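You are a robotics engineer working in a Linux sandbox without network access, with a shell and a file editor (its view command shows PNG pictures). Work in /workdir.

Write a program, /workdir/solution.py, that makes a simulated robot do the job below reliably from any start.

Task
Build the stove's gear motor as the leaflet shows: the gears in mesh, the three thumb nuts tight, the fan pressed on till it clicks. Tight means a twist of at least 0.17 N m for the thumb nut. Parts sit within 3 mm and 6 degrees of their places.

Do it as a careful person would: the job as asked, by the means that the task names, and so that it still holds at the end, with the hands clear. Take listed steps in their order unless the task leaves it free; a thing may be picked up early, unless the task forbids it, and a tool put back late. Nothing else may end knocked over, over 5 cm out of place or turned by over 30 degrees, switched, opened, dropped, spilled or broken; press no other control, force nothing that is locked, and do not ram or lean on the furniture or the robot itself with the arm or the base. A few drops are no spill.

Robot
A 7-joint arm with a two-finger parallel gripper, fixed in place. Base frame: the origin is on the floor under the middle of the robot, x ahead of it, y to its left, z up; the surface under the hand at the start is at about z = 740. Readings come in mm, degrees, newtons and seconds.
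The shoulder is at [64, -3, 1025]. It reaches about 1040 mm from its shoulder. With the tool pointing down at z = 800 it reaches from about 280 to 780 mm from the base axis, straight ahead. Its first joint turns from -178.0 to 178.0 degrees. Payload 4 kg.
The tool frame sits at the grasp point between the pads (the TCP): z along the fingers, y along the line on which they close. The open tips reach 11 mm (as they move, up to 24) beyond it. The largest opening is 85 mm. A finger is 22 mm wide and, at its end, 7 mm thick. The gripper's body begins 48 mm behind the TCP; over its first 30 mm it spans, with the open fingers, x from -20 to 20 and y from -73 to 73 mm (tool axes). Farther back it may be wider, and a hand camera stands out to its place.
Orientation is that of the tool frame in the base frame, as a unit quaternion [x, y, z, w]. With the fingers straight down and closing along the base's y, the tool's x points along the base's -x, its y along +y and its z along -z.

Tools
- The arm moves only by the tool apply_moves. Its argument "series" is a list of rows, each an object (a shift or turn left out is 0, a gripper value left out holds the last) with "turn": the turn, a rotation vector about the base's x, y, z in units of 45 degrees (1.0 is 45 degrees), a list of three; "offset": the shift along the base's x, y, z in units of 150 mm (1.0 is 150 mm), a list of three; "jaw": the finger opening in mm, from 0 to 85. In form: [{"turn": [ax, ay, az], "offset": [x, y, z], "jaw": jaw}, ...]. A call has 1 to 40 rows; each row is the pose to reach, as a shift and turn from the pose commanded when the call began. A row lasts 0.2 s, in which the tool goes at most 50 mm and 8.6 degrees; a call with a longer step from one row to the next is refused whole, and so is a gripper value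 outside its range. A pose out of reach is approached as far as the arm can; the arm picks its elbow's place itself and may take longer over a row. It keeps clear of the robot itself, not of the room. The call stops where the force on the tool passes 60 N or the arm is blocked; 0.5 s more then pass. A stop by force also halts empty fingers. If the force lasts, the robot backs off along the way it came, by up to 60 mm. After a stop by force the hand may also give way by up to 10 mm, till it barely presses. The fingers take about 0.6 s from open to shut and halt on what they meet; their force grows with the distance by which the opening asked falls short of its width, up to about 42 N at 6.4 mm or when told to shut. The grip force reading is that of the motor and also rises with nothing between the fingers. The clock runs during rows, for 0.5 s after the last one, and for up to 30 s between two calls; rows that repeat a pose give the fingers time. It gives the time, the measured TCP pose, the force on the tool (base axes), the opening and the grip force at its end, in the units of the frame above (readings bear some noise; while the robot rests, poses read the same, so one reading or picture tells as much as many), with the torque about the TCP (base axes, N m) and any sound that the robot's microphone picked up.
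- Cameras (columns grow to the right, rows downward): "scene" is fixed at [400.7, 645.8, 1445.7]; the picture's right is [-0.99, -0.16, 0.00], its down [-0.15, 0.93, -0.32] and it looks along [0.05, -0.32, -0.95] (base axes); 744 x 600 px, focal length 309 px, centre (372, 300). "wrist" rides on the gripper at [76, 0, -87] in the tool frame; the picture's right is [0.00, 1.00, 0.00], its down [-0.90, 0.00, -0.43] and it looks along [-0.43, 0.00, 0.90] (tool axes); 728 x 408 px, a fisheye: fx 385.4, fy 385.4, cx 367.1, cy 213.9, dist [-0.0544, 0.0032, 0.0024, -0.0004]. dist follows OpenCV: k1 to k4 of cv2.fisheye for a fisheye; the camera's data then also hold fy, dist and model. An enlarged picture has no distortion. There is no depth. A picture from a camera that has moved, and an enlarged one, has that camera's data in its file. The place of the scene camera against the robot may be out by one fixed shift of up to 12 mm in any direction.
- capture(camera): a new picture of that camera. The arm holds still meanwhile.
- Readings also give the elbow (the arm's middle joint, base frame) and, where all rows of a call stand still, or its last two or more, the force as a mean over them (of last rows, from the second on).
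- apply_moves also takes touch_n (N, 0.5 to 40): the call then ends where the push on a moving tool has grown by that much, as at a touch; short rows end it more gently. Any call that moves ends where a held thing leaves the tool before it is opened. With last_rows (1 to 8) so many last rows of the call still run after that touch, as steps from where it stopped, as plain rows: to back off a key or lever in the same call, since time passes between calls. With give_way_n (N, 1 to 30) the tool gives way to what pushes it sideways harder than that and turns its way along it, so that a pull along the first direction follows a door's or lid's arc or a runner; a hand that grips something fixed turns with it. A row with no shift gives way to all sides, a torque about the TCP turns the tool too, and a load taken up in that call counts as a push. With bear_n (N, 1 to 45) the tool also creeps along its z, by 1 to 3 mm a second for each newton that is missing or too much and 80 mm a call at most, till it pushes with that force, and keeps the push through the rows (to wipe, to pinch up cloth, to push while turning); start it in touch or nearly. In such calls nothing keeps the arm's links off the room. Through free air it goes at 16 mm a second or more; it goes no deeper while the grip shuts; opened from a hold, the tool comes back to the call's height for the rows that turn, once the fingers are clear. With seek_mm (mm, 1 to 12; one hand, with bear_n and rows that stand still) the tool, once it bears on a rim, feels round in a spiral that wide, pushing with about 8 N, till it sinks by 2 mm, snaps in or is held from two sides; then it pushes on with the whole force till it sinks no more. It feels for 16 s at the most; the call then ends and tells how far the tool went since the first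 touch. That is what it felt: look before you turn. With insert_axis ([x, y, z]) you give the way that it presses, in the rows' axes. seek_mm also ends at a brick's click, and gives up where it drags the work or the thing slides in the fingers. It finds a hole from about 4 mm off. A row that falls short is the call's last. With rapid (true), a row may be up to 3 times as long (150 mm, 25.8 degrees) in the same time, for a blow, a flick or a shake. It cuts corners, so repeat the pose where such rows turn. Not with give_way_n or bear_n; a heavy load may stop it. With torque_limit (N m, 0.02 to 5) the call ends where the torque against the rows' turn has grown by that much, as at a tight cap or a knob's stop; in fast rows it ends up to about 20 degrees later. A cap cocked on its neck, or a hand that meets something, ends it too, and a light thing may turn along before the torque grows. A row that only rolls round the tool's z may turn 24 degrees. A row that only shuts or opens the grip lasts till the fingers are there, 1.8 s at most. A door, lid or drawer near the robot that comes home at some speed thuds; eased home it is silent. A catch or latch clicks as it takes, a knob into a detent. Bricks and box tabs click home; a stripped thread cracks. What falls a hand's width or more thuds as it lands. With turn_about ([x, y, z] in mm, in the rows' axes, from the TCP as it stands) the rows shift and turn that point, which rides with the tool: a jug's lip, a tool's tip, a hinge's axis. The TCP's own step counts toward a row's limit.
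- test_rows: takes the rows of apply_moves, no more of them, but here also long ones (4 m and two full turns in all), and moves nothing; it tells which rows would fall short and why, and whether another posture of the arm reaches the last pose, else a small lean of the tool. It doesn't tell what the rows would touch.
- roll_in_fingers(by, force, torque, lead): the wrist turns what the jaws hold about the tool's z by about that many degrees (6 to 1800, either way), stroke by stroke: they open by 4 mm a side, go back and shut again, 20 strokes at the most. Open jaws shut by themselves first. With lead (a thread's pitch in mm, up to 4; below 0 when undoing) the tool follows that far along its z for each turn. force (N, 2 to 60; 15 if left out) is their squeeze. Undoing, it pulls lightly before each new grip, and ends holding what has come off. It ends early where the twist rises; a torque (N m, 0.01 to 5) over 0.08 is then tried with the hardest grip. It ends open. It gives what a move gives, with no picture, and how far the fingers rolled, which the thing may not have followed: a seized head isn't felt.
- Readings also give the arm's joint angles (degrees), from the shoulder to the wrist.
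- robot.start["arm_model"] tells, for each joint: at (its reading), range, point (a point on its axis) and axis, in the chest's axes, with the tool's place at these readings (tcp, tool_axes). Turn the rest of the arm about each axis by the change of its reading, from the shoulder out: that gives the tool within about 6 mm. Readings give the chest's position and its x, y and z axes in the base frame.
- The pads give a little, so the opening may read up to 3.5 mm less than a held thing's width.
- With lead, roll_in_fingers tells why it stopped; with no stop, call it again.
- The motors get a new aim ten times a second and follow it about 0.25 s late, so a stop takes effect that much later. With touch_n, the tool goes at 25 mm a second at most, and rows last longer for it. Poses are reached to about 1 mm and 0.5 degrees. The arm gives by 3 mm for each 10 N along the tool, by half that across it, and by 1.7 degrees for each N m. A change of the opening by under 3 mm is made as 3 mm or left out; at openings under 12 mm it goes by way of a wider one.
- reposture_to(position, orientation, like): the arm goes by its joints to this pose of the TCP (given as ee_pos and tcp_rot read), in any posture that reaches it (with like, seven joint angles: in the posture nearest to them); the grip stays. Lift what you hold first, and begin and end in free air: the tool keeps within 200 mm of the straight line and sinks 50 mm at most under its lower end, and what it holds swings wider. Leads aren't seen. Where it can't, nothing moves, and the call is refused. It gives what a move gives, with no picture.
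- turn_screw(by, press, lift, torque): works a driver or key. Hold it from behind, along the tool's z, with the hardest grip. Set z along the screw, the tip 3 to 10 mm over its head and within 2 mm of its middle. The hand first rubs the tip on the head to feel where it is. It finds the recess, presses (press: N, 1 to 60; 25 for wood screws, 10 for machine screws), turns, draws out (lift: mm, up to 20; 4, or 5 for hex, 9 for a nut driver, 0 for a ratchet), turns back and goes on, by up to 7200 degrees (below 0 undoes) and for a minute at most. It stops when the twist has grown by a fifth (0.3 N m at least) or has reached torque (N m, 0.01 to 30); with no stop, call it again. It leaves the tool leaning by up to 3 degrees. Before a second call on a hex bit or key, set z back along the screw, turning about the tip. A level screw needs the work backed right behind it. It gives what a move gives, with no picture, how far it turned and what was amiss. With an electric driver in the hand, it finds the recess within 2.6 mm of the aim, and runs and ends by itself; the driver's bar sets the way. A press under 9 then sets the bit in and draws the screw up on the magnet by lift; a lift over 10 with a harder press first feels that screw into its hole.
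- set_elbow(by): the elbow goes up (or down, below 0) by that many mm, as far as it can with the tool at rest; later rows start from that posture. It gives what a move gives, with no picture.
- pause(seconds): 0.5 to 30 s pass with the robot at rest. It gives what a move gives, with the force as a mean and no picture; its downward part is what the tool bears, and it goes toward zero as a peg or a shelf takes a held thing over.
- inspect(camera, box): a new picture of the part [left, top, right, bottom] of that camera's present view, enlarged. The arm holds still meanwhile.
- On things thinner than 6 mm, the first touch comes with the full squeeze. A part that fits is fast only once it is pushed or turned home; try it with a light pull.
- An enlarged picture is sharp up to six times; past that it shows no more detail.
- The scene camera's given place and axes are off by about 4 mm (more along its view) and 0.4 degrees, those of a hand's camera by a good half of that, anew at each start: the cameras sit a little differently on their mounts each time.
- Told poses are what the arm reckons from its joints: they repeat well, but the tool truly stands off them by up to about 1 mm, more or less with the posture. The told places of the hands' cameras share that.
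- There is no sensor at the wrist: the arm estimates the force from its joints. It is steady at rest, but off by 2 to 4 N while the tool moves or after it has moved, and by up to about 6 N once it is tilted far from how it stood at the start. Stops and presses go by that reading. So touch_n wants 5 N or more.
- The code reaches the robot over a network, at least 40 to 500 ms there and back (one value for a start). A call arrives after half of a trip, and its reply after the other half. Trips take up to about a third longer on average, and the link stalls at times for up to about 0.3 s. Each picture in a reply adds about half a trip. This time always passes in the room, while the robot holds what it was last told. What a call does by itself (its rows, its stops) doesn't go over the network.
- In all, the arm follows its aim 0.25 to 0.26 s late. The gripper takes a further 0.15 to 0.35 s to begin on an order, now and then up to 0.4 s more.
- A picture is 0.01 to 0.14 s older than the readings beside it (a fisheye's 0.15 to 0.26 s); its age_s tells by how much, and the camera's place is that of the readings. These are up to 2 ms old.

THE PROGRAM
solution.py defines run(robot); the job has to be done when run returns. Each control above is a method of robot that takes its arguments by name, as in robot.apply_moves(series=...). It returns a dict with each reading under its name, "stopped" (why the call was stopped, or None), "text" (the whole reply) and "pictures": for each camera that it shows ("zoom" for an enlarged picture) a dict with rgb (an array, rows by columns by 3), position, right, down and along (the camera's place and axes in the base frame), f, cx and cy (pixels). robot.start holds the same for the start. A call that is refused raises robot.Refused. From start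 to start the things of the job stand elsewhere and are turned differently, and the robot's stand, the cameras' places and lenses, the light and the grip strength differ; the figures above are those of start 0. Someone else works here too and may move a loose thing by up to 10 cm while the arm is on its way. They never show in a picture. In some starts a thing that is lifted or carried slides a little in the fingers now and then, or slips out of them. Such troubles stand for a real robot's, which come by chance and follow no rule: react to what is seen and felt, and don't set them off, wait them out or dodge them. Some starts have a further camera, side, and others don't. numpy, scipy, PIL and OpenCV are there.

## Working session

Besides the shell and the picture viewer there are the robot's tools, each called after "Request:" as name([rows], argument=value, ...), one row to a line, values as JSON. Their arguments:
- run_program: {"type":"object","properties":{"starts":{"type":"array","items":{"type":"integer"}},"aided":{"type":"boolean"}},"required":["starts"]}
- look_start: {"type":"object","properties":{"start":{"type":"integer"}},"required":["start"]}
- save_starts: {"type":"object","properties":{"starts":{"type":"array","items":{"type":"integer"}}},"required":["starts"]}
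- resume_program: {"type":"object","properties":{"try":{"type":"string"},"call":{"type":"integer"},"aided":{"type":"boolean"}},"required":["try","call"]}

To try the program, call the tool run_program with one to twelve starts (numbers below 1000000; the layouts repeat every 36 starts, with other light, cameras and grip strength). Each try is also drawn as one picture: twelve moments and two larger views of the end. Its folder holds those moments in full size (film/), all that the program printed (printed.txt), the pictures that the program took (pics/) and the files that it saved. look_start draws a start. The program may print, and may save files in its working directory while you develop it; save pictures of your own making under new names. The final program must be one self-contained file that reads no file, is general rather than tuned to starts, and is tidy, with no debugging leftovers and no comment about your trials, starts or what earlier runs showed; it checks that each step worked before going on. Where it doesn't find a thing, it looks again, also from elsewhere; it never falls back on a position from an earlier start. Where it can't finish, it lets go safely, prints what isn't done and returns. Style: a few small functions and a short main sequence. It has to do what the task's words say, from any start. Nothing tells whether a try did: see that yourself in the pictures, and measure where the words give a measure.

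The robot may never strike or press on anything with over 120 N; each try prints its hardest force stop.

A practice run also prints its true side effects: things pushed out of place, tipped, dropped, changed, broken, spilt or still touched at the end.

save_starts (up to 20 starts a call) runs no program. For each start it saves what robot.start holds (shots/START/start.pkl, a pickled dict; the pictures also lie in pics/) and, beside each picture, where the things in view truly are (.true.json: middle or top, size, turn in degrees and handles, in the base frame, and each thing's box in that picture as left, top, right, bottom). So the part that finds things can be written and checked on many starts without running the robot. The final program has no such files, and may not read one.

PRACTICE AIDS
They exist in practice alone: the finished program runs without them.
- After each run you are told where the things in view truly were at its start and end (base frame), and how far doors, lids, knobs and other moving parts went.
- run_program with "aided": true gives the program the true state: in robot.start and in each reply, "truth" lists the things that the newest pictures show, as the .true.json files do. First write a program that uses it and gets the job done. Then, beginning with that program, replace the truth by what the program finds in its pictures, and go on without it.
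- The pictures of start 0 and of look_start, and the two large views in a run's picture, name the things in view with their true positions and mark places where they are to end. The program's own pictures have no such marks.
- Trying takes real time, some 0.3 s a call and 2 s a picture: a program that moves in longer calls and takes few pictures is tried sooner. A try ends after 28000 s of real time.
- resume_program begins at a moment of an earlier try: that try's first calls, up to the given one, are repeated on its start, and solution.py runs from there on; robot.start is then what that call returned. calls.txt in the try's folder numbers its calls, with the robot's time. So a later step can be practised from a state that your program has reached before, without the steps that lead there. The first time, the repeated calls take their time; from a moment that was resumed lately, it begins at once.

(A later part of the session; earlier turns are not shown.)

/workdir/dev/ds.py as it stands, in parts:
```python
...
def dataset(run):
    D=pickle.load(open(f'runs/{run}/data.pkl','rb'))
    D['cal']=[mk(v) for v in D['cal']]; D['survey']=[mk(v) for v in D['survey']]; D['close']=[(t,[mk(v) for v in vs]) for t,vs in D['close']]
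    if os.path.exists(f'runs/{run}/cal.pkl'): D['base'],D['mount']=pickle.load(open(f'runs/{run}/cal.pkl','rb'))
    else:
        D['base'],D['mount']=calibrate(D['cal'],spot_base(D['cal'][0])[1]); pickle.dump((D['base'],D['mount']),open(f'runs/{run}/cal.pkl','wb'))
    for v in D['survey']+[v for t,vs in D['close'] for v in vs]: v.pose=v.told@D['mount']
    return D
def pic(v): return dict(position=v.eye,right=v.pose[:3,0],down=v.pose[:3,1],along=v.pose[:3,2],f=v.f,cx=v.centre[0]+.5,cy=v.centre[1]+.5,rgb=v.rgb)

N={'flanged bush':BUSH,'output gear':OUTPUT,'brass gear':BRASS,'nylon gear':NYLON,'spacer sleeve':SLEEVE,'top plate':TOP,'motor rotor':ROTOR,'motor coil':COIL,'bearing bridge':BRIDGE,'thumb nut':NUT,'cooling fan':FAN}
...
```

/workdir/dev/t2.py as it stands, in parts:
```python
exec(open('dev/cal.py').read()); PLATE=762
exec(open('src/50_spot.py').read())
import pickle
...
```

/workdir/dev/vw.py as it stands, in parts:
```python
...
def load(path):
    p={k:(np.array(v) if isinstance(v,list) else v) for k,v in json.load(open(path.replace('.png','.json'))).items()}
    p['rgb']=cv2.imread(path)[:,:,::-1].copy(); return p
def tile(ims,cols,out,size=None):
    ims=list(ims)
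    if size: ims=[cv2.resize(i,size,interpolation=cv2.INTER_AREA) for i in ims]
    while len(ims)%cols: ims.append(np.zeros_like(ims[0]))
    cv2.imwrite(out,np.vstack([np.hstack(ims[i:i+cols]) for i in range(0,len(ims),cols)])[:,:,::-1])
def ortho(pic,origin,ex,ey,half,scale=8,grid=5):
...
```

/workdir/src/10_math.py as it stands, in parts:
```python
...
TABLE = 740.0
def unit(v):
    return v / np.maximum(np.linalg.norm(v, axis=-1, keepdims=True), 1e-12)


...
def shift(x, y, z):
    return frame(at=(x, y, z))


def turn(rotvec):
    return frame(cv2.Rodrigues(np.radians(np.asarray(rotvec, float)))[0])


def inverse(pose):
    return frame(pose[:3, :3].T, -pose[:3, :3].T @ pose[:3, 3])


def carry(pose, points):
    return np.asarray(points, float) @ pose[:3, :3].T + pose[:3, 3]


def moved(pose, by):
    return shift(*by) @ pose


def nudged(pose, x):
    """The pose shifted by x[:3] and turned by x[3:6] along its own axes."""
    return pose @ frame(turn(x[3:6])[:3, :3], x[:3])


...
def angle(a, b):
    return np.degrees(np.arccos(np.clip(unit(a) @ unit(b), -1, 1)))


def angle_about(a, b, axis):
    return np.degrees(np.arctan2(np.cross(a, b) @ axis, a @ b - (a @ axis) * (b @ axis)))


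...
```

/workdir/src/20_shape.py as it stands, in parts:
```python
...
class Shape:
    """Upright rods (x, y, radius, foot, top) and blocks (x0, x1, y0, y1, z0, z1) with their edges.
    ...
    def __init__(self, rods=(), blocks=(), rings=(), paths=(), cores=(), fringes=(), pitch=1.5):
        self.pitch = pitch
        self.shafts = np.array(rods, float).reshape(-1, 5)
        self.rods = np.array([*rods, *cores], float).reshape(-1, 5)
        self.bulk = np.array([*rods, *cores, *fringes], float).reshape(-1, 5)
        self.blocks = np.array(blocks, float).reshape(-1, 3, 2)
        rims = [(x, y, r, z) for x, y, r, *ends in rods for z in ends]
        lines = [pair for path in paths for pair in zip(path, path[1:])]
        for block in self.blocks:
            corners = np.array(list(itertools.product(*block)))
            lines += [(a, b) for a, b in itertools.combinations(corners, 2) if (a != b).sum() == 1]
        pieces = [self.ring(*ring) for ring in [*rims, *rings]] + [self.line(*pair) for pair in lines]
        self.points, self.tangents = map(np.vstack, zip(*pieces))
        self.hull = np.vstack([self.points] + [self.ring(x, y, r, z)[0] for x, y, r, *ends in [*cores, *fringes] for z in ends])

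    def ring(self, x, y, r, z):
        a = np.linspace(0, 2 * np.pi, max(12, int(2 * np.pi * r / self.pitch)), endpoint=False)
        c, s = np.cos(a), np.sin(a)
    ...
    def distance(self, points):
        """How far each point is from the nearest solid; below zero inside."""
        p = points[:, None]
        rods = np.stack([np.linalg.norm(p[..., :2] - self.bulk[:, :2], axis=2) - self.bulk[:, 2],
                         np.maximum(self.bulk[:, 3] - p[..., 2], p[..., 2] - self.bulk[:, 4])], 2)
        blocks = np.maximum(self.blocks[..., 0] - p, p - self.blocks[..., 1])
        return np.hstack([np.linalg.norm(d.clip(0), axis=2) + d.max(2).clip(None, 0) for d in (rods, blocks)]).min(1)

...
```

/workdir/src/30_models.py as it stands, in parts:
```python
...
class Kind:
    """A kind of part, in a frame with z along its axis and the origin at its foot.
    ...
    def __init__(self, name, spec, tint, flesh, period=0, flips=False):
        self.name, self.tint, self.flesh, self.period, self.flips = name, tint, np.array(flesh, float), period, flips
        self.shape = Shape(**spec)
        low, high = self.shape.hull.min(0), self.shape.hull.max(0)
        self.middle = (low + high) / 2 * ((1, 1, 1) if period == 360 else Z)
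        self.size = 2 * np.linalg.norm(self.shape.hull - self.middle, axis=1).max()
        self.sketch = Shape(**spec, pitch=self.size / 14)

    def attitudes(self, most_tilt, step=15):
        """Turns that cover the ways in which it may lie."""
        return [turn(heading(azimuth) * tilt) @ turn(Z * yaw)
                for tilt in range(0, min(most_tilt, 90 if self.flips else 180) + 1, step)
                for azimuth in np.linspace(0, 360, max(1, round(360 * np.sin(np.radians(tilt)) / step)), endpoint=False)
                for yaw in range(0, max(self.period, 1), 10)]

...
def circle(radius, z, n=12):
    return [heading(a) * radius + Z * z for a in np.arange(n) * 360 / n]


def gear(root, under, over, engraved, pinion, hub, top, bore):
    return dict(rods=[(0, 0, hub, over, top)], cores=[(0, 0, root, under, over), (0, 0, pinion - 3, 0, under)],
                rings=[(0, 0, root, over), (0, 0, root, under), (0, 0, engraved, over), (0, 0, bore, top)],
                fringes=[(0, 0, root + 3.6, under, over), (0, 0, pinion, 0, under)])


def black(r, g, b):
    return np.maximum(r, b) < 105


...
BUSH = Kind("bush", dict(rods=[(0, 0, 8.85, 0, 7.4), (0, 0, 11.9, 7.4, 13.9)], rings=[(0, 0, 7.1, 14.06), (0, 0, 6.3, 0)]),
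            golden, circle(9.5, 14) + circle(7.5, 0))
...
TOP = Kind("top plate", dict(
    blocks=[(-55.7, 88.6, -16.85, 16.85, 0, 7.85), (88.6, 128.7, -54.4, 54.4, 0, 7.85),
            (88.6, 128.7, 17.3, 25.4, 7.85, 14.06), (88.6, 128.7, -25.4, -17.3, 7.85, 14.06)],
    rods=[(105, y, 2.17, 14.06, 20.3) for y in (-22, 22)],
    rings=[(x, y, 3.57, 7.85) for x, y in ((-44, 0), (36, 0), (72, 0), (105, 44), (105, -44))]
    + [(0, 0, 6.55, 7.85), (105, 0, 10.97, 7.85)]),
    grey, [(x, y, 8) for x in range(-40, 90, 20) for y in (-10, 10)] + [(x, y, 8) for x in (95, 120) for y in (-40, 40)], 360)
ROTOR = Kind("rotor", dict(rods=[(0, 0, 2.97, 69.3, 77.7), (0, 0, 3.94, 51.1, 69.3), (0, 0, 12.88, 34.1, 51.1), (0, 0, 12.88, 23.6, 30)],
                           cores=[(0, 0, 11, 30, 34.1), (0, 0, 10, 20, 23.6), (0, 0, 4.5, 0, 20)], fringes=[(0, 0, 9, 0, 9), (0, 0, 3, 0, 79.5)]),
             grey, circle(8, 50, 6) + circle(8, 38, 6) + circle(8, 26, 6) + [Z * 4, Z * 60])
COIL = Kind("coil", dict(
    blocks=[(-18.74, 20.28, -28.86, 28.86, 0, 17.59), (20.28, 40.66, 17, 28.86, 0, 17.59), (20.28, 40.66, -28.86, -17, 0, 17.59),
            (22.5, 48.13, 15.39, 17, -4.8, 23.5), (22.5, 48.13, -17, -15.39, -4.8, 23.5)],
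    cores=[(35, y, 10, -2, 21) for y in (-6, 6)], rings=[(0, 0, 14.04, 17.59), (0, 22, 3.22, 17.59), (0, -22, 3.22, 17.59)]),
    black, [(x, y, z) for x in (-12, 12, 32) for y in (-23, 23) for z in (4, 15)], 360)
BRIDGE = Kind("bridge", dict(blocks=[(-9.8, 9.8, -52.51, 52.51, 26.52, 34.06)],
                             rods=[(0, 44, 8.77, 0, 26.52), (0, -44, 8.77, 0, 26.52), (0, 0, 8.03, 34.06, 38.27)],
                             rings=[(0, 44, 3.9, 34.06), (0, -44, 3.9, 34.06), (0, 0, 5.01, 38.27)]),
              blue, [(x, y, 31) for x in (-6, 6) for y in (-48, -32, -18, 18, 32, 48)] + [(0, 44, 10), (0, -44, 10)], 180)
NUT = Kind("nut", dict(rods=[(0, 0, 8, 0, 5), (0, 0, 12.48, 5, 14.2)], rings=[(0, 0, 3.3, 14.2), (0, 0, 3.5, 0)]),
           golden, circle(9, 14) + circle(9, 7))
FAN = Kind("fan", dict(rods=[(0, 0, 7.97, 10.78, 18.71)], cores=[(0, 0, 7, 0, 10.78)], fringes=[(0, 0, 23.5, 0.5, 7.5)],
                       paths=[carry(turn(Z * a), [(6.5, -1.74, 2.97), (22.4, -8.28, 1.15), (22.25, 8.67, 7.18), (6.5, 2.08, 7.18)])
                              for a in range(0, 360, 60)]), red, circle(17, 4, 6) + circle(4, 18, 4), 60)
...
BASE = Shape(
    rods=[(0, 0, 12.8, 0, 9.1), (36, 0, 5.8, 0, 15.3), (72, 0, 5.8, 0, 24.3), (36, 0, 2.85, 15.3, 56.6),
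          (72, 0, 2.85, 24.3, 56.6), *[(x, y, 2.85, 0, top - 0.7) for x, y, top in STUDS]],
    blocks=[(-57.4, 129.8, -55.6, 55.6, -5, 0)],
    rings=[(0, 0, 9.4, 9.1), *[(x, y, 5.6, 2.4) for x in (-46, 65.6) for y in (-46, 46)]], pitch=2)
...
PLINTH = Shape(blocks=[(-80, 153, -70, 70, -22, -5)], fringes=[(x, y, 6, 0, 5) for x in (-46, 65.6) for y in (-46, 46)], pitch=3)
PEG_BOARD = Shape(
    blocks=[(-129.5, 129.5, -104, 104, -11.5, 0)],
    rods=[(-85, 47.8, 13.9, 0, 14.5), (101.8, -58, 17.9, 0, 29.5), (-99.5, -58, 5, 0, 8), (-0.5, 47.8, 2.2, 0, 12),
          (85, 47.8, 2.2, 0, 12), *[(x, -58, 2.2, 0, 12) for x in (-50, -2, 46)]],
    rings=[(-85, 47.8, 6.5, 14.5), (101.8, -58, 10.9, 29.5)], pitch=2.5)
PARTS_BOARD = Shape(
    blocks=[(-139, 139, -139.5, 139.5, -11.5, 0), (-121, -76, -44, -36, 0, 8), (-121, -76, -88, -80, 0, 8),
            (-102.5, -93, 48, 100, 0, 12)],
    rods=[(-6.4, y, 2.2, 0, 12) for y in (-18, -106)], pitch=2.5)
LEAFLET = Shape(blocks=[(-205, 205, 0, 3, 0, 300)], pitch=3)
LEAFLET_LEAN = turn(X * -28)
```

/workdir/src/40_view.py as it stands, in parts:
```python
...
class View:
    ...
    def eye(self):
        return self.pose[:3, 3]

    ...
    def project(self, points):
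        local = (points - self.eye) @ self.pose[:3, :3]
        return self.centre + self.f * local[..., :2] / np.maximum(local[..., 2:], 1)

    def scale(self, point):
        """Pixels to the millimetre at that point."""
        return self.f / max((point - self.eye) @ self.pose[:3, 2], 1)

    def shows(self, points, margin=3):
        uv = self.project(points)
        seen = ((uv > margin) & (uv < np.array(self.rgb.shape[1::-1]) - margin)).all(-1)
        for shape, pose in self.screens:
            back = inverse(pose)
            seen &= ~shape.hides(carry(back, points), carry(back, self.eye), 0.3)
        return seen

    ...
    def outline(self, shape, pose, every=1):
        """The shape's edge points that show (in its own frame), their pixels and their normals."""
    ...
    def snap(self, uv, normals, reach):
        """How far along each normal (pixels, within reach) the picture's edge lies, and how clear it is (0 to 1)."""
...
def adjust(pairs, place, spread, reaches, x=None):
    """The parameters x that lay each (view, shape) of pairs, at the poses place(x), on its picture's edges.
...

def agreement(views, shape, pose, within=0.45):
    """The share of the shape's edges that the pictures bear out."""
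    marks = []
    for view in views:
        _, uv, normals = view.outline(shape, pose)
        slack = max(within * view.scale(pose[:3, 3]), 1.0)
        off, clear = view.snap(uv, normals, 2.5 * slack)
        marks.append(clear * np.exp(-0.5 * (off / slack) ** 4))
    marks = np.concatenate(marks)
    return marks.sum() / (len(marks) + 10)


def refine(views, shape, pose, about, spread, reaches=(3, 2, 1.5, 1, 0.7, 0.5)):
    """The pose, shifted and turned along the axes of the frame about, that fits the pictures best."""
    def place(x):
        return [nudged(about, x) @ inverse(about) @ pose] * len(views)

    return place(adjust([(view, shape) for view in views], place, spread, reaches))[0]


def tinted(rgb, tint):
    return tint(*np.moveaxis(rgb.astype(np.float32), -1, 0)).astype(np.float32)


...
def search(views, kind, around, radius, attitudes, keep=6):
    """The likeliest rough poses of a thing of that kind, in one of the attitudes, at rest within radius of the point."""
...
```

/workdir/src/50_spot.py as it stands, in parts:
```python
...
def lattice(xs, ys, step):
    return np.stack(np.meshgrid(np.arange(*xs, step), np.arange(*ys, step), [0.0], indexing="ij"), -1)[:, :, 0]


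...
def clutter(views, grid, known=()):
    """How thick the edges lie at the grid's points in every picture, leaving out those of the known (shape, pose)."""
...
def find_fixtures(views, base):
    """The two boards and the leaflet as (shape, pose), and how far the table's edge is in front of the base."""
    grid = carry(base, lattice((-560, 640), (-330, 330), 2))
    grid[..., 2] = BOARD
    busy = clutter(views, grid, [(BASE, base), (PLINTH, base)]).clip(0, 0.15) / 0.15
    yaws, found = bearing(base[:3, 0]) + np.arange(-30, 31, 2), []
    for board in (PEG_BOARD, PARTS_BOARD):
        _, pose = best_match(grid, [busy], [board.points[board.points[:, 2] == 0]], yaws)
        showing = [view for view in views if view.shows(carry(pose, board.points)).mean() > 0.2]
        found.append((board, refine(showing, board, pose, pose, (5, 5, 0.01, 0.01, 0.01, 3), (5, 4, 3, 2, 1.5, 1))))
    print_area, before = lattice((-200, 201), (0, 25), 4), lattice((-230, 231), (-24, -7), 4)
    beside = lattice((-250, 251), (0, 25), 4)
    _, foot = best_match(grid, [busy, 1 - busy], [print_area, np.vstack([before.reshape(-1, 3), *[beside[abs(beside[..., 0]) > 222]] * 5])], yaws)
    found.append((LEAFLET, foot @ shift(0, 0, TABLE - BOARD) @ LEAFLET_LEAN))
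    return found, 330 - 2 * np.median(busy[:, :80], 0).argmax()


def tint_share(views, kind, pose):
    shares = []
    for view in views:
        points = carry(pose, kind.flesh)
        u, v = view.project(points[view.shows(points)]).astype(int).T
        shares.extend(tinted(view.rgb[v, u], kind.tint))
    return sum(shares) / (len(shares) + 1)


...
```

View /workdir/view/a.png

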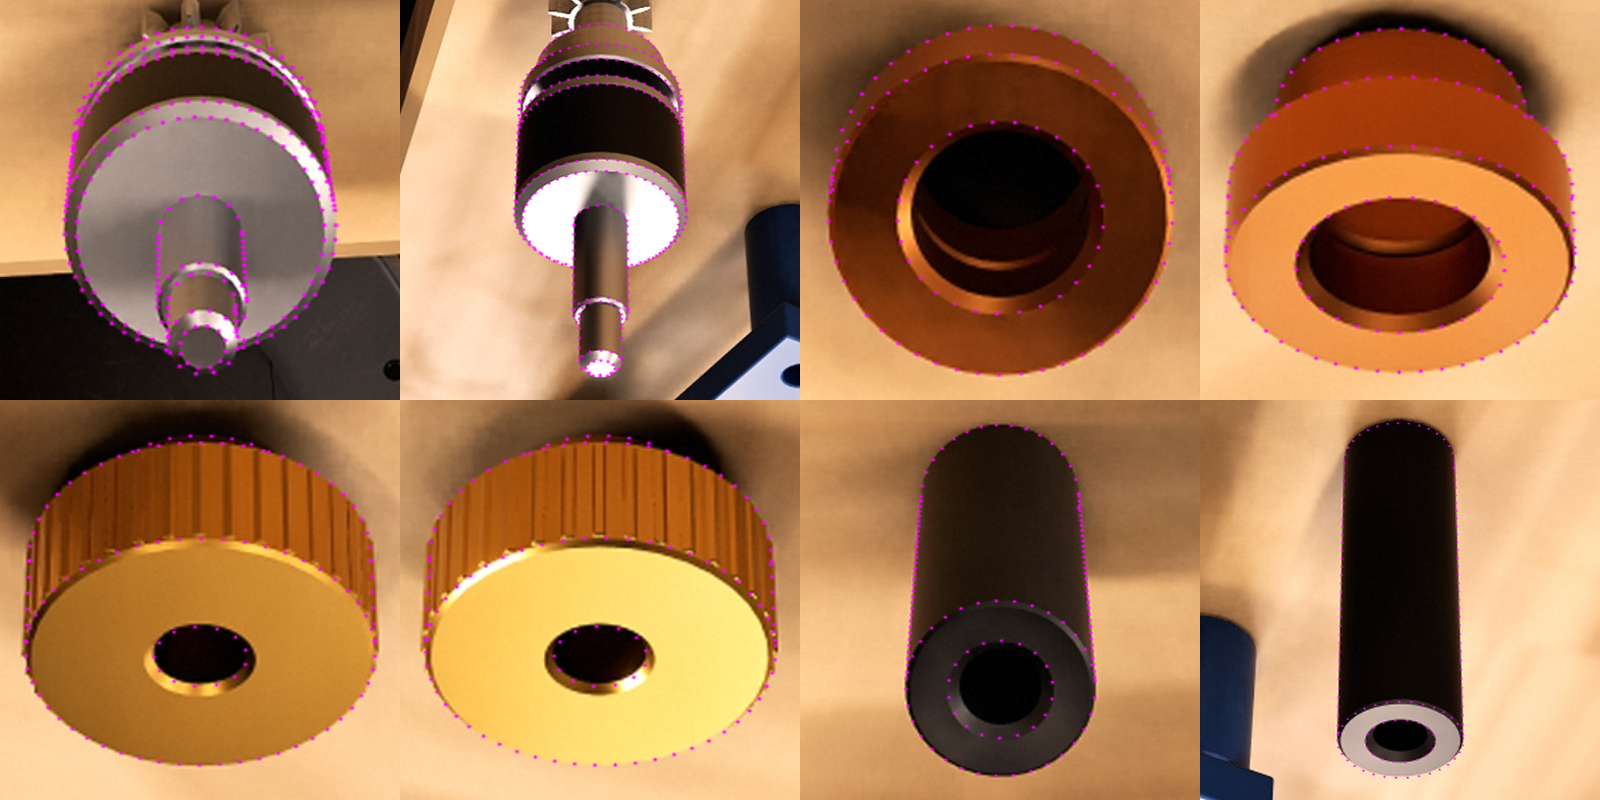

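```bash
cd /workdir; python - <<'E'
import re
s=open('src/30_models.py').read()
i,j=s.index('def gear('),s.index('def black(')
s=s[:i]+'''def gear(root, under, over, engraved, hub, top, end, pinion):
    """A toothed wheel with a hub above it, whose end shows a ring (radius, z), and a pinion or stub below."""
    rings = [(root, over), (root, under), *[(radius, over) for radius in engraved], end, (4, 0)]
    return dict(rods=[(0, 0, hub, over, top)], cores=[(0, 0, root, under, over), (0, 0, 6, 0, under)],
                rings=[(0, 0, *ring) for ring in rings], fringes=[(0, 0, root + 3.6, under, over), (0, 0, pinion, 0, under)])


'''+s[j:]
i,j=s.index('BUSH = '),s.index('TOP = ')
s=s[:i]+'''BUSH = Kind("bush", dict(rods=[(0, 0, 8.85, 0, 7.4), (0, 0, 11.9, 7.4, 13.7)], rings=[(0, 0, 7.1, 14), (0, 0, 6.3, 0)]),
            golden, circle(9.5, 14) + circle(7.5, 0))
OUTPUT = Kind("output gear", gear(24.68, 12.5, 19.25, (19.13, 21.95), 5.98, 78.05, (4.14, 79.85), 6),
              grey, circle(16, 17) + [Z * z for z in range(30, 80, 10)])
BRASS = Kind("brass gear", gear(24.78, 9.1, 15.2, (17.82, 20.68), 6.94, 34.8, (3.82, 35.1), 10.4), golden, circle(16, 14))
NYLON = Kind("nylon gear", gear(23.43, 8.3, 14.1, (17.9, 20.76), 6.9, 25.7, (3.2, 25.9), 10.4), grey, circle(15, 13))
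SLEEVE = Kind("sleeve", dict(rods=[(0, 0, 7.93, 0, 49.85)], rings=[(0, 0, 4.4, 50), (0, 0, 4.4, -0.1)]),
              black, [p for z in range(5, 50, 10) for p in circle(4, z, 4)], flips=True)
'''+s[j:]
i,j=s.index('ROTOR = '),s.index('COIL = ')
s=s[:i]+'''ROTOR = Kind("rotor", dict(
    rods=[(0, 0, 2.98, 69.4, 77.8), (0, 0, 3.95, 52.45, 69.4), (0, 0, 12.9, 34.2, 51.2), (0, 0, 12.9, 27.5, 30.7)],
    cores=[(0, 0, 11, 30.7, 34.2), (0, 0, 9.7, 20, 27.5), (0, 0, 4.5, 0, 20)], fringes=[(0, 0, 9, 0, 9)],
    rings=[(0, 0, 11.73, 52.45), (0, 0, 12.91, 36.05), (0, 0, 2, 78.8), (0, 0, 9.7, 20)]),
    grey, circle(8, 50, 6) + circle(8, 38, 6) + circle(8, 26, 6) + [Z * 4, Z * 60])
'''+s[j:]
s=s.replace("(0, 0, 12.48, 5, 14.2)], rings=[(0, 0, 3.3, 14.2), (0, 0, 3.5, 0)])","(0, 0, 12.48, 5, 14.15)], rings=[(0, 0, 3.4, 14.3), (0, 0, 3.5, 0)])")
open('src/30_models.py','w').write(s)

s=open('src/40_view.py').read()
i,j=s.index('def agreement'),s.index('def tinted')
s=s[:i]+'''def borne_out(view, shape, pose, within=0.45):
    """For each of the shape's edge points that should show, how surely (0 to 1) the picture has an edge there."""
    _, uv, normals = view.outline(shape, pose)
    slack = max(within * view.scale(pose[:3, 3]), 1.0)
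    off, clear = view.snap(uv, normals, 2.5 * slack)
    return clear * np.exp(-0.5 * (off / slack) ** 4)


class Fit:
    """The pose, shifted and turned along the axes of the frame about, at which the shape fits the pictures best.

    share is the part of its edges that they bear out; weight also grows with the number of these.
    """

    def __init__(self, views, shape, pose, about, spread, reaches=(3, 2, 1.5, 1, 0.7, 0.5)):
        play = 0.15 if len(views) > 1 else 1e-3

        def place(x):
            self.pose = nudged(about, x) @ inverse(about) @ pose
            return [moved(self.pose, view.pose[:3, :2] @ off) for view, off in zip(views, x[6:].reshape(-1, 2))]

        x = adjust([(view, shape) for view in views], place, [*spread] + [play] * (2 * len(views)), reaches)
        marks = np.concatenate([borne_out(view, shape, seen) for view, seen in zip(views, place(x))])
        self.share = marks.sum() / (len(marks) + 10)
        self.weight = (self.share - 0.25) * np.sqrt(len(marks) / len(views))


'''+s[j:]
open('src/40_view.py','w').write(s)

s=open('src/50_spot.py').read()
s=s.replace("refine(showing, board, pose, pose, (5, 5, 0.01, 0.01, 0.01, 3), (5, 4, 3, 2, 1.5, 1))","Fit(showing, board, pose, pose, (5, 5, 0.01, 0.01, 0.01, 3), (5, 4, 3, 2, 1.5, 1)).pose")
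i=s.index('def tint_share')
s=s[:i]+'''def clearance(points, things):
    """How near any of the points comes to the table or to one of the things (shape, pose)."""
    nearest = points[:, 2].min() - TABLE
    for shape, pose in things:
        local = carry(inverse(pose), points)
        close = ((local > shape.low - 30) & (local < shape.high + 30)).all(1)
        if close.any():
            nearest = min(nearest, shape.distance(local[close]).min())
    return nearest


def tint_share(views, kind, pose):
    shares = []
    for view in views:
        points = carry(pose, kind.flesh)
        u, v = view.project(points[view.shows(points)]).astype(int).T
        shares.extend(tinted(view.rgb[v, u], kind.tint))
    return sum(shares) / (len(shares) + 1)


def fits_at(views, kind, spot, most_tilt, things):
    """The ways in which a part of that kind, at rest over the spot, could account for the pictures."""
    for pose in search(views, kind, spot, kind.size / 2 + 8, kind.attitudes(most_tilt), 3):
        fit = Fit(views, kind.shape, pose, shift(*carry(pose, kind.middle)), (10, 10, 10, 15, 15, 15),
                  (kind.size / 25 + 1, 2, 1.5, 1, 0.7, 0.5))
        fit.kind = kind
        fit.tint = tint_share(views, kind, fit.pose)
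        fit.gap = clearance(carry(fit.pose, kind.shape.hull), things)
        if fit.tint > 0.2 and abs(fit.gap) < 5:
            yield fit


def find_parts(views, grid, wanted, things, least_share=0.5):
    """Fits of as many of the wanted kinds as the pictures show on the grid, apart from the known things."""
    found, wanted = [], list(wanted)
    for thorough in (False, True):
        if not wanted:
            break
        busy = cv2.GaussianBlur(clutter(views, grid, things + [(fit.kind.shape, fit.pose) for fit in found]), (0, 0), 3)
        while wanted and busy.max() > 0.02:
            spot = grid.reshape(-1, 3)[busy.argmax()]
            near = sorted((view for view in views if view.shows(spot[None], 25)[0]),
                          key=lambda view: angle(spot - view.eye, view.middle))[:3]
            others = things + [(fit.kind.shape, fit.pose) for fit in found]
            fits = [fit for kind in dict.fromkeys(wanted) if len(near) > 1
                    for fit in fits_at(near, kind, spot, 180 if thorough else kind.usual_tilt, others)]
            busy[np.linalg.norm(grid - spot, axis=2) < 20] = 0
            best = max((fit for fit in fits if fit.share > least_share), key=lambda fit: fit.weight, default=None)
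            if DEBUG: DEBUG(spot, best, fits, thorough)
            if best:
                found.append(best)
                wanted.remove(best.kind)
                close = np.linalg.norm(grid - carry(best.pose, best.kind.middle), axis=2) < best.kind.size / 2 + 30
                busy[close] *= best.kind.shape.distance(carry(inverse(best.pose), grid[close])) > 16
    return found
'''
open('src/50_spot.py','w').write(s)
s=open('src/20_shape.py').read()
s=s.replace('''for z in ends])

    def ring''','''for z in ends])
        self.low, self.high = self.hull.min(0), self.hull.max(0)

    def ring''')
open('src/20_shape.py','w').write(s)
s=open('src/30_models.py').read()
s=s.replace('''        low, high = self.shape.hull.min(0), self.shape.hull.max(0)
        self.middle = (low + high) / 2 *''','''        self.middle = (self.shape.low + self.shape.high) / 2 *''')
s+='''for k, t in ((BUSH, 180), (OUTPUT, 120), (BRASS, 30), (NYLON, 30), (SLEEVE, 90), (TOP, 0), (ROTOR, 15), (COIL, 30), (BRIDGE, 15), (NUT, 180), (FAN, 30)):
    k.usual_tilt = t
PARTS = [BUSH, OUTPUT, BRASS, NYLON, SLEEVE, SLEEVE, SLEEVE, TOP, ROTOR, COIL, BRIDGE, NUT, NUT, NUT, FAN]
DEBUG = None
'''
open('src/30_models.py','w').write(s)
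E
cat > dev/t8.py <<'E'
exec(open('dev/ds.py').read())
cv2.setNumThreads(1)
def dbg(spot,best,fits,th):
    o=max([f for f in fits if not best or f.kind is not best.kind],key=lambda f:f.weight,default=None)
    LOG.append((spot,best,o,th))
DEBUG=dbg
for s in sys.argv[1:]:
    D=dataset(f'011_start{s}'); t0=time.time(); base=D['base']; LOG=[]
    F,front=pickle.load(open(f'runs/011_start{s}/fix.pkl','rb')); F=[(sh,p) for sh,(_,p) in zip((PEG_BOARD,PARTS_BOARD,LEAFLET),F)]
    grid=carry(base,lattice((-540,620),(-front+8,290),2)); grid[...,2]=TABLE+16
    loc=carry(inverse(F[2][1]@inverse(LEAFLET_LEAN)),grid); grid[(abs(loc[...,0])<235+.4*loc[...,1])&(loc[...,1]>-8)]=0
    found=find_parts(D['survey'],grid,PARTS,F+[(BASE,base),(PLINTH,base)])
    out=[]
    for t in D['truth']:
        if t['name'] not in N: continue
        k=N[t['name']]; c=[f for f in found if f.kind is k and np.linalg.norm(carry(f.pose,k.middle)-t['centre'])<5]
        tl=c and angle(c[0].pose[:3,2],Z); tl=min(tl,180-tl) if c and k.flips else tl
        if not c or abs(tl-t['tilt'])>7: out.append(f'MISS {k.name} {t["centre"]} {t["tilt"]} {tl}')
    print(s,len(found),f'{time.time()-t0:.0f}s spots {len(LOG)}',out,'low:',[(f.kind.name,round(f.share,2)) for f in found if f.share<.62],
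      'close:',[(b.kind.name,round(b.weight,1),o.kind.name,round(o.weight,1),round(o.share,2)) for _,b,o,_ in LOG if b and o and o.weight>.6*b.weight],
      'rejected:',[(o.kind.name,round(o.share,2),np.round(sp[:2]).tolist()) for sp,b,o,_ in LOG if not b and o and o.share>.42],flush=True)
E
cat > dev/par.sh <<'E'
export OMP_NUM_THREADS=1 OPENBLAS_NUM_THREADS=1
(python $1 $2 > view/o1.txt 2>&1 & python $1 $3 > view/o2.txt 2>&1; wait); cat view/o1.txt view/o2.txt | sed 's/np.float64//g'
E
sh dev/par.sh dev/t8.py "29 10 4 21 0 2" "7 13 27 35 22 31"
```

```text
29 15 126s spots 227 ['MISS brass gear [252.0, 369.0, 758.0] 0 []', 'MISS nylon gear [575.0, 445.0, 753.0] 0 177.0922074997814', 'MISS sleeve [186.0, 494.0, 777.0] 0 []', 'MISS nut [783.0, 106.0, 759.0] 0 7.236143993915'] low: [('coil', (0.5)), ('bush', (0.54)), ('nut', (0.55)), ('output gear', (0.51)), ('nut', (0.55)), ('top plate', (0.57)), ('rotor', (0.57)), ('nylon gear', (0.54)), ('brass gear', (0.58))] close: [('sleeve', (4.6), 'output gear', (3.7), (0.42)), ('bush', (3.2), 'nut', (2.0), (0.45)), ('sleeve', (4.8), 'brass gear', (3.5), (0.43))] rejected: [('coil', (0.49), [441.0, 188.0]), ('brass gear', (0.43), [254.0, 365.0]), ('rotor', (0.44), [354.0, 682.0]), ('sleeve', (0.47), [188.0, 494.0]), ('brass gear', (0.43), [273.0, 357.0]), ('rotor', (0.49), [339.0, 669.0]), ('rotor', (0.49), [339.0, 694.0]), ('brass gear', (0.45), [254.0, 365.0]), ('nylon gear', (0.43), [267.0, 389.0]), ('brass gear', (0.45), [248.0, 346.0]), ('brass gear', (0.44), [269.0, 352.0]), ('brass gear', (0.48), [228.0, 405.0]), ('brass gear', (0.47), [422.0, 394.0]), ('brass gear', (0.44), [290.0, 357.0])]
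10 15 78s spots 119 ['MISS bush [146.0, 494.0, 747.0] 0 11.621026339718787', 'MISS nylon gear [483.0, 209.0, 753.0] 0 172.7558057865572', 'MISS top plate [857.0, 161.0, 775.0] 0 []'] low: [('top plate', (0.52)), ('rotor', (0.55)), ('output gear', (0.58)), ('brass gear', (0.52)), ('nylon gear', (0.54))] close: [] rejected: [('bridge', (0.43), [545.0, 254.0])]
4 15 95s spots 105 ['MISS output gear [565.0, -304.0, 792.0] 0 []', 'MISS brass gear [767.0, -108.0, 758.0] 0 []', 'MISS nylon gear [699.0, -265.0, 753.0] 0 []'] low: [('output gear', (0.51)), ('brass gear', (0.59))] close: [('rotor', (5.4), 'sleeve', (4.6), (0.64)), ('output gear', (4.6), 'sleeve', (4.5), (0.63))] rejected: [('sleeve', (0.44), [515.0, -356.0])]
21 15 82s spots 127 ['MISS output gear [607.0, 25.0, 778.0] 29 []', 'MISS nylon gear [647.0, -71.0, 753.0] 0 178.38872496668546'] low: [('rotor', (0.59)), ('brass gear', (0.58)), ('output gear', (0.53))] close: [('rotor', (5.9), 'output gear', (3.7), (0.45))] rejected: [('brass gear', (0.47), [443.0, 369.0]), ('brass gear', (0.48), [467.0, 369.0]), ('nylon gear', (0.46), [649.0, -75.0]), ('output gear', (0.46), [605.0, 47.0]), ('nylon gear', (0.46), [625.0, -71.0]), ('sleeve', (0.43), [465.0, -73.0]), ('nylon gear', (0.46), [669.0, -77.0]), ('nylon gear', (0.47), [635.0, -91.0]), ('nylon gear', (0.46), [635.0, -53.0]), ('nylon gear', (0.43), [655.0, -95.0]), ('nylon gear', (0.46), [655.0, -49.0]), ('nylon gear', (0.46), [675.0, -57.0]), ('nylon gear', (0.46), [615.0, -89.0]), ('output gear', (0.46), [605.0, 47.0])]
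0 15 40s spots 79 ['MISS nylon gear [385.0, 445.0, 765.0] 5 175.93216348100282'] low: [('rotor', (0.61)), ('output gear', (0.55)), ('top plate', (0.58)), ('sleeve', (0.57)), ('nylon gear', (0.59))] close: [] rejected: [('nylon gear', (0.46), [388.0, 443.0]), ('nylon gear', (0.49), [408.0, 463.0]), ('nylon gear', (0.46), [404.0, 425.0]), ('nylon gear', (0.49), [390.0, 473.0])]
2 15 52s spots 90 ['MISS nylon gear [551.0, 436.0, 753.0] 0 174.66126581779366'] low: [('brass gear', (0.59)), ('output gear', (0.57)), ('rotor', (0.57)), ('nylon gear', (0.59))] close: [] rejected: [('rotor', (0.5), [225.0, 491.0])]
7 15 35s spots 22 [] low: [('rotor', (0.62)), ('output gear', (0.59)), ('brass gear', (0.61)), ('nylon gear', (0.5))] close: [] rejected: [('nylon gear', (0.5), [602.0, -54.0])]
13 15 66s spots 100 ['MISS nylon gear [457.0, 61.0, 753.0] 0 178.66077712548264'] low: [('nut', (0.59)), ('output gear', (0.55)), ('top plate', (0.54)), ('fan', (0.52)), ('nylon gear', (0.6))] close: [] rejected: [('fan', (0.45), [890.0, -146.0]), ('fan', (0.43), [906.0, -133.0]), ('fan', (0.45), [877.0, -162.0]), ('fan', (0.44), [913.0, -163.0]), ('fan', (0.44), [884.0, -126.0]), ('fan', (0.44), [869.0, -142.0]), ('nylon gear', (0.43), [481.0, 39.0]), ('fan', (0.45), [922.0, -145.0])]
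27 15 100s spots 105 ['MISS output gear [532.0, 453.0, 781.0] 0 []', 'MISS nylon gear [447.0, 133.0, 753.0] 0 []', 'MISS sleeve [426.0, 344.0, 758.0] 64 []', 'MISS top plate [795.0, 129.0, 775.0] 0 []', 'MISS bridge [677.0, 267.0, 759.0] 0 []', 'MISS nut [670.0, -63.0, 747.0] 0 9.268259017671829'] low: [('bush', (0.55)), ('coil', (0.52)), ('top plate', (0.61)), ('fan', (0.56)), ('bridge', (0.59)), ('sleeve', (0.5)), ('rotor', (0.55)), ('nut', (0.5)), ('brass gear', (0.54)), ('output gear', (0.51)), ('sleeve', (0.51)), ('nylon gear', (0.6))] close: [('top plate', (8.5), 'bridge', (5.6), (0.52))] rejected: [('rotor', (0.47), [443.0, 425.0]), ('output gear', (0.47), [556.0, 451.0]), ('nut', (0.48), [666.0, -62.0]), ('output gear', (0.44), [543.0, 475.0]), ('brass gear', (0.48), [412.0, 564.0]), ('brass gear', (0.48), [393.0, 602.0]), ('brass gear', (0.48), [411.0, 587.0]), ('brass gear', (0.48), [432.0, 597.0]), ('brass gear', (0.47), [428.0, 576.0]), ('brass gear', (0.44), [387.0, 582.0]), ('output gear', (0.46), [534.0, 455.0]), ('output gear', (0.45), [564.0, 471.0]), ('sleeve', (0.44), [294.0, 268.0]), ('sleeve', (0.42), [405.0, 352.0])]
35 15 61s spots 100 ['MISS brass gear [248.0, 522.0, 770.0] 0 []', 'MISS nylon gear [175.0, 348.0, 753.0] 0 178.35117703233902'] low: [('output gear', (0.54)), ('brass gear', (0.6))] close: [] rejected: [('brass gear', (0.48), [273.0, 515.0]), ('brass gear', (0.48), [231.0, 541.0]), ('brass gear', (0.48), [234.0, 501.0]), ('brass gear', (0.47), [272.0, 536.0]), ('brass gear', (0.49), [249.0, 519.0]), ('brass gear', (0.49), [224.0, 519.0]), ('brass gear', (0.46), [251.0, 546.0]), ('brass gear', (0.49), [275.0, 494.0])]
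22 13 141s spots 163 ['MISS output gear [213.0, 578.0, 792.0] 0 []', 'MISS brass gear [102.0, 669.0, 759.0] 3 []', 'MISS nylon gear [286.0, 332.0, 753.0] 0 177.99379737494013'] low: [] close: [('bush', (5.5), 'rotor', (3.7), (0.48))] rejected: [('nylon gear', (0.45), [287.0, 331.0]), ('output gear', (0.45), [188.0, 577.0]), ('nut', (0.45), [400.0, 399.0]), ('top plate', (0.43), [756.0, 218.0]), ('nylon gear', (0.44), [277.0, 313.0]), ('nylon gear', (0.45), [306.0, 345.0]), ('nylon gear', (0.45), [299.0, 316.0]), ('nylon gear', (0.43), [270.0, 348.0]), ('nylon gear', (0.44), [264.0, 328.0]), ('nylon gear', (0.44), [289.0, 357.0]), ('nylon gear', (0.45), [316.0, 327.0]), ('output gear', (0.43), [222.0, 611.0]), ('output gear', (0.44), [184.0, 599.0]), ('nylon gear', (0.45), [289.0, 297.0]), ('nylon gear', (0.45), [257.0, 307.0]), ('nylon gear', (0.48), [199.0, 560.0]), ('output gear', (0.45), [188.0, 577.0]), ('output gear', (0.43), [222.0, 611.0]), ('brass gear', (0.44), [430.0, 516.0]), ('output gear', (0.44), [184.0, 599.0])]
31 14 75s spots 135 ['MISS output gear [634.0, 347.0, 792.0] 0 []', 'MISS nylon gear [627.0, 13.0, 753.0] 0 177.68692639703903'] low: [('brass gear', (0.53))] close: [('bush', (5.0), 'nut', (3.3), (0.57))] rejected: [('nylon gear', (0.43), [624.0, 11.0]), ('nylon gear', (0.42), [602.0, 11.0]), ('nylon gear', (0.42), [648.0, 9.0]), ('output gear', (0.45), [653.0, 365.0]), ('output gear', (0.43), [613.0, 365.0]), ('nylon gear', (0.42), [642.0, 29.0]), ('nylon gear', (0.42), [634.0, -7.0]), ('output gear', (0.43), [633.0, 369.0]), ('nylon gear', (0.43), [612.0, -7.0]), ('nylon gear', (0.43), [608.0, 31.0]), ('nylon gear', (0.46), [626.0, 43.0]), ('output gear', (0.42), [639.0, 347.0]), ('output gear', (0.45), [282.0, -67.0]), ('output gear', (0.43), [329.0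, 125.0]), ('output gear', (0.44), [282.0, -89.0]), ('nylon gear', (0.42), [592.0, -9.0]), ('nylon gear', (0.43), [654.0, -11.0]), ('nylon gear', (0.49), [607.0, 345.0]), ('output gear', (0.45), [653.0, 365.0]), ('output gear', (0.43), [613.0, 365.0]), ('output gear', (0.43), [633.0, 369.0]), ('output gear', (0.42), [639.0, 347.0]), ('output gear', (0.46), [595.0, -443.0]), ('output gear', (0.49), [615.0, -441.0]), ('output gear', (0.44), [282.0, -63.0]), ('output gear', (0.45), [282.0, -85.0]), ('output gear', (0.49), [317.0, 121.0])]
```

```bash
cd /workdir; cat > dev/t10.py <<'E'
exec(open('dev/ds.py').read())
D=dataset('010_start24'); ims=[]
def teeth(d,n): return [carry(turn(Z*a*360/n),[(d.r0,s*d.w0,d.z),(d.r1,s*d.w1,d.z)]) for a in range(n) for s in(1,-1)]
for name,n,G in (('output gear',36,(24.68,12.5,19.25,(19.13,21.95),5.98,78.05,(4.14,79.85),6)),('brass gear',36,(24.78,9.1,15.2,(17.82,20.68),6.94,34.8,(3.82,35.1),10.4)),('nylon gear',34,(23.43,8.3,14.1,(17.9,20.76),6.9,25.7,(3.2,25.9),10.4))):
    t,vs=[c for c in D['close'] if c[0]['name']==name][0]; k=N[name]
    P=shift(*t['centre'])@turn(Z*t['yaw']); P[2,3]=t['foot_top_z'][0]
    P=Fit(vs[:1],k.shape,P,P,(2,2,.01,.01,.01,.01)).pose
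    o=carry(P,(24,0,G[2]-1))
    e=unit((vs[0].eye-o)*(1,1,0)); a=round(angle_about(P[:3,0],-e,Z)/(360/n))*360/n; Q=P@turn(Z*a)
    ims.append(ortho(pic(vs[0]),carry(Q,(26,0,G[2])),Q[:3,1],Q[:3,0],(10,5),scale=28,grid=1))
    Q=P@turn(Z*(a+180)); ims.append(ortho(pic(vs[0]),carry(Q,(26,0,G[2])),Q[:3,1],Q[:3,0],(10,5),scale=28,grid=1))
    print(name,angle(vs[0].eye-o,Z))
tile(ims,2,'view/a.png')
E
python dev/t10.py 2>&1 | sed 's/np.float64//g'
```

```text
output gear 21.967434958173275
brass gear 22.97252885630691
nylon gear 18.253113245991628
```

View /workdir/view/a.png

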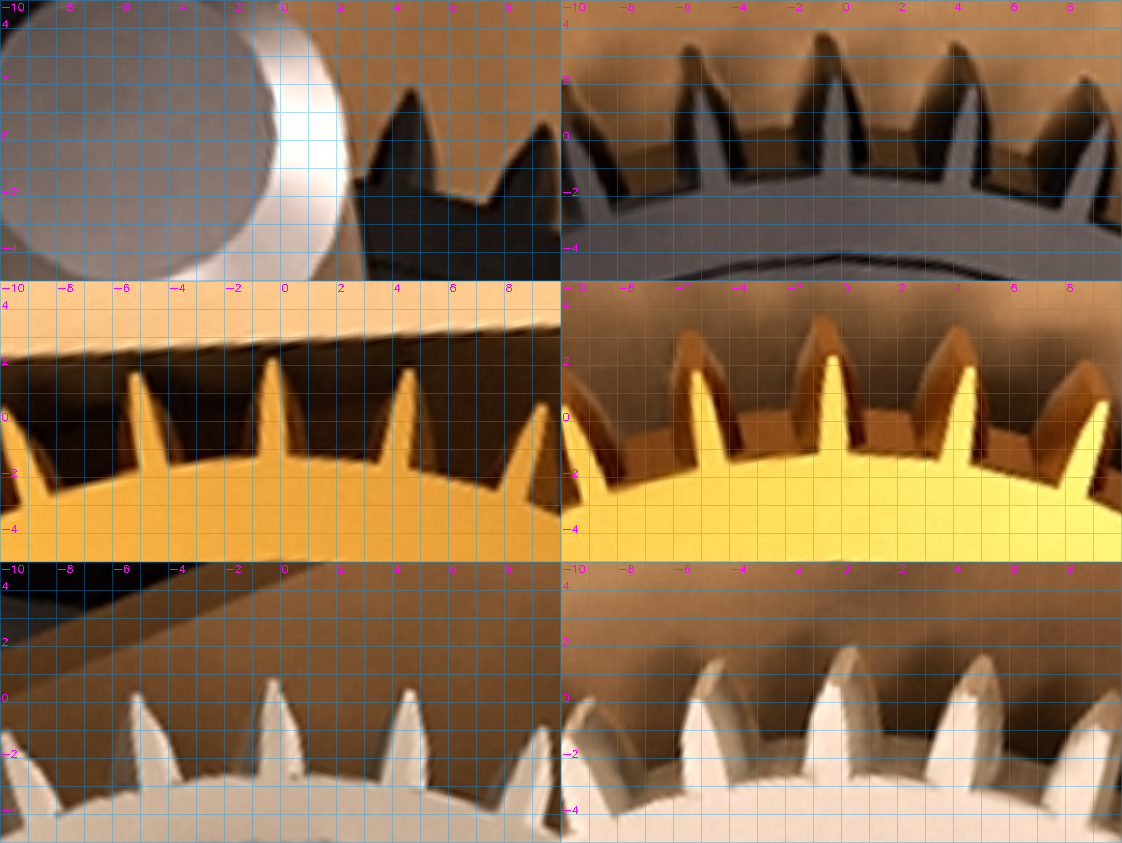

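```bash
cd /workdir; python - <<'E'
s=open('src/30_models.py').read()
i,j=s.index('def gear('),s.index('def black(')
s=s[:i]+'''def gear(teeth, root, under, over, hub, top, end, pinion):
    """A toothed wheel with a hub above it, whose end shows a ring (radius, z), and a pinion or stub below."""
    flanks = [carry(turn(Z * a), [(root + 0.4, 0.8 * side, over - 0.7), (root + 3.5, 0.25 * side, over - 0.7)])
              for a in np.arange(teeth) * 360 / teeth for side in (-1, 1)]
    return dict(rods=[(0, 0, hub, over, top)], cores=[(0, 0, root, under, over), (0, 0, 6, 0, under)], paths=flanks,
                rings=[(0, 0, root, over), (0, 0, *end), (0, 0, 6, 0)], fringes=[(0, 0, root + 3.6, under, over), (0, 0, pinion, 0, under)])


'''+s[j:]
i,j=s.index('OUTPUT = '),s.index('SLEEVE = ')
s=s[:i]+'''OUTPUT = Kind("output gear", gear(36, 24.68, 12.5, 19.25, 5.98, 78.05, (4.14, 79.85), 6),
              grey, circle(16, 17) + [Z * z for z in range(30, 80, 10)], 10)
BRASS = Kind("brass gear", gear(36, 24.78, 9.1, 15.2, 6.94, 34.8, (3.82, 35.1), 10.4), golden, circle(16, 14), 10)
NYLON = Kind("nylon gear", gear(34, 23.43, 8.3, 14.1, 6.9, 25.7, (3.2, 25.9), 10.4), grey, circle(15, 13), 360 / 34)
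'''+s[j:]
s=s.replace("for yaw in range(0, max(self.period, 1), 10)]","for yaw in range(0, max(int(self.period), 1), 10)]")
open('src/30_models.py','w').write(s)
s=open('src/50_spot.py').read()
s=s.replace('''    for pose in search(views, kind, spot, kind.size / 2 + 8, kind.attitudes(most_tilt), 3):
        fit = Fit(views, kind.shape, pose,''','''    rough = search(views, kind, spot, kind.size / 2 + 8, kind.attitudes(most_tilt), 3)
    for pose in rough + [pose @ turn(Z * kind.period / 2) for pose in rough if 0 < kind.period < 20]:
        fit = Fit(views, kind.shape, pose,''')
open('src/50_spot.py','w').write(s)
E
cat > dev/t11.py <<'E'
exec(open('dev/ds.py').read())
cv2.setNumThreads(1)
for s in sys.argv[1:]:
    D=dataset(f'011_start{s}'); t0=time.time()
    for t in D['truth']:
        if t['name'] not in N: continue
        k=N[t['name']]; spot=np.array([*t['centre'][:2],756.])+(14,-13,0)
        if k not in (OUTPUT,BRASS,NYLON): continue
        near=sorted((view for view in D['survey'] if view.shows(spot[None], 25)[0]),key=lambda view: angle(spot - view.eye, view.middle))[:3]
        F=[f for f in fits_at(near,k,spot,180,[(Shape(blocks=[(-2e3,2e3,-2e3,2e3,0,751)]),np.eye(4))] if t['foot_top_z'][0]>748 else [])]
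        P=shift(*t['centre'])@turn(Z*t['yaw'])@shift(*-k.middle); g=Fit(near,k.shape,P,P,(5,5,5,9,9,9))
        print(s,f'{k.name:11s} true {g.share:.2f} {g.weight:.1f} |',' '.join(f'({f.share:.2f} {f.weight:.1f} t{angle(f.pose[:3,2],Z):.0f} z{carry(f.pose,k.middle)[2]-t["centre"][2]:.0f})' for f in sorted(F,key=lambda f:-f.weight)[:3]),t['tilt'],flush=True)
E
sh dev/par.sh dev/t11.py "29 10 4 21 0 2" "7 13 27 35 22 31" | sort -k2,2 -s
```

```text
29 brass gear  true 0.63 6.9 | (0.25 0.0 t15 z1) (0.25 -0.0 t16 z1) (0.24 -0.2 t104 z11) 0
10 brass gear  true 0.66 7.6 | (0.68 7.9 t0 z-2) (0.64 7.2 t1 z-2) 0
4 brass gear  true 0.67 7.6 |  0
21 brass gear  true 0.68 7.5 | (0.68 7.5 t1 z0) (0.62 6.5 t1 z0) (0.22 -0.5 t29 z3) 0
0 brass gear  true 0.83 10.7 | (0.83 10.5 t1 z1) (0.78 9.7 t1 z0) (0.50 3.4 t177 z2) 0
2 brass gear  true 0.80 10.1 | (0.81 10.1 t1 z-1) (0.80 10.1 t1 z-1) (0.53 5.1 t12 z3) 0
7 brass gear  true 0.76 8.7 | (0.29 0.5 t85 z14) (0.28 0.4 t86 z13) 4
13 brass gear  true 0.85 10.9 |  3
27 brass gear  true 0.52 5.0 | (0.56 5.6 t1 z1) (0.51 4.7 t3 z0) (0.36 2.0 t15 z1) 0
35 brass gear  true 0.64 7.2 | (0.63 7.0 t1 z-2) (0.60 6.4 t1 z-2) (0.17 -1.2 t120 z6) 0
22 brass gear  true 0.82 10.5 | (0.82 10.3 t3 z-0) (0.28 0.5 t103 z10) (0.28 0.4 t102 z10) 3
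31 brass gear  true 0.71 8.3 | (0.71 8.4 t1 z-1) (0.63 7.0 t0 z-1) (0.47 3.9 t11 z4) 0
29 nylon gear  true 0.41 2.8 | (0.44 3.2 t1 z-1) (0.43 3.1 t1 z-1) 0
10 nylon gear  true 0.50 4.3 | (0.47 3.7 t0 z-2) (0.44 3.2 t0 z-2) (0.49 3.1 t176 z-1) 0
4 nylon gear  true 0.57 5.6 | (0.57 5.6 t1 z-2) (0.54 5.0 t3 z-1) (0.52 4.7 t1 z-1) 0
21 nylon gear  true 0.72 8.2 | (0.72 8.2 t1 z-1) (0.62 6.5 t1 z-1) (0.56 5.4 t6 z0) 0
0 nylon gear  true 0.74 8.4 | (0.39 1.9 t119 z-3) (0.39 1.8 t119 z-3) 5
2 nylon gear  true 0.59 5.7 | (0.54 4.8 t0 z-0) (0.56 4.0 t179 z0) (0.48 3.8 t7 z1) 0
7 nylon gear  true 0.81 9.8 | (0.82 9.9 t8 z-2) (0.81 9.8 t8 z-2) (0.67 7.4 t8 z-2) 8
13 nylon gear  true 0.63 6.7 | (0.63 6.7 t1 z-1) (0.54 5.0 t0 z-2) (0.55 4.1 t176 z-2) 0
27 nylon gear  true 0.35 1.8 | (0.48 4.1 t1 z0) (0.45 3.5 t4 z-0) (0.49 3.2 t173 z-2) 0
35 nylon gear  true 0.58 5.8 | (0.58 5.8 t1 z-1) (0.54 5.0 t1 z-1) (0.53 3.7 t175 z-2) 0
22 nylon gear  true 0.72 8.2 | (0.72 8.3 t0 z-0) (0.66 7.2 t1 z-1) (0.60 4.7 t176 z-0) 0
31 nylon gear  true 0.66 7.2 | (0.66 7.2 t0 z0) (0.53 4.8 t2 z-1) (0.46 3.7 t7 z0) 0
29 output gear true 0.15 -1.9 | (0.32 1.2 t105 z6) (0.30 0.8 t106 z5) (0.29 0.7 t106 z1) 111
10 output gear true 0.75 9.4 | (0.75 9.4 t0 z-2) (0.64 7.4 t0 z-2) (0.24 -0.2 t91 z-12) 0
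4 output gear true 0.64 7.1 |  0
21 output gear true 0.18 -1.4 | (0.28 0.6 t91 z-13) (0.26 0.3 t90 z-10) (0.23 -0.4 t15 z2) 29
0 output gear true 0.76 9.8 | (0.75 9.6 t0 z-1) (0.50 4.9 t2 z-1) (0.25 -0.0 t89 z-15) 0
2 output gear true 0.36 2.0 | (0.27 0.3 t91 z-13) (0.26 0.2 t91 z-13) (0.25 0.1 t104 z-21) 0
7 output gear true 0.74 9.0 | (0.34 1.5 t107 z-15) (0.34 1.5 t107 z-15) (0.21 -0.7 t91 z-14) 0
13 output gear true 0.82 11.0 |  0
27 output gear true 0.51 5.0 | (0.24 -0.3 t105 z-14) (0.19 -1.0 t104 z-15) 0
35 output gear true 0.70 8.6 | (0.27 0.4 t103 z-21) (0.25 -0.0 t103 z-20) (0.23 -0.3 t91 z-17) 0
22 output gear true 0.78 10.0 |  0
31 output gear true 0.77 9.8 | (0.25 -0.0 t91 z-16) (0.23 -0.3 t90 z-16) 0
```

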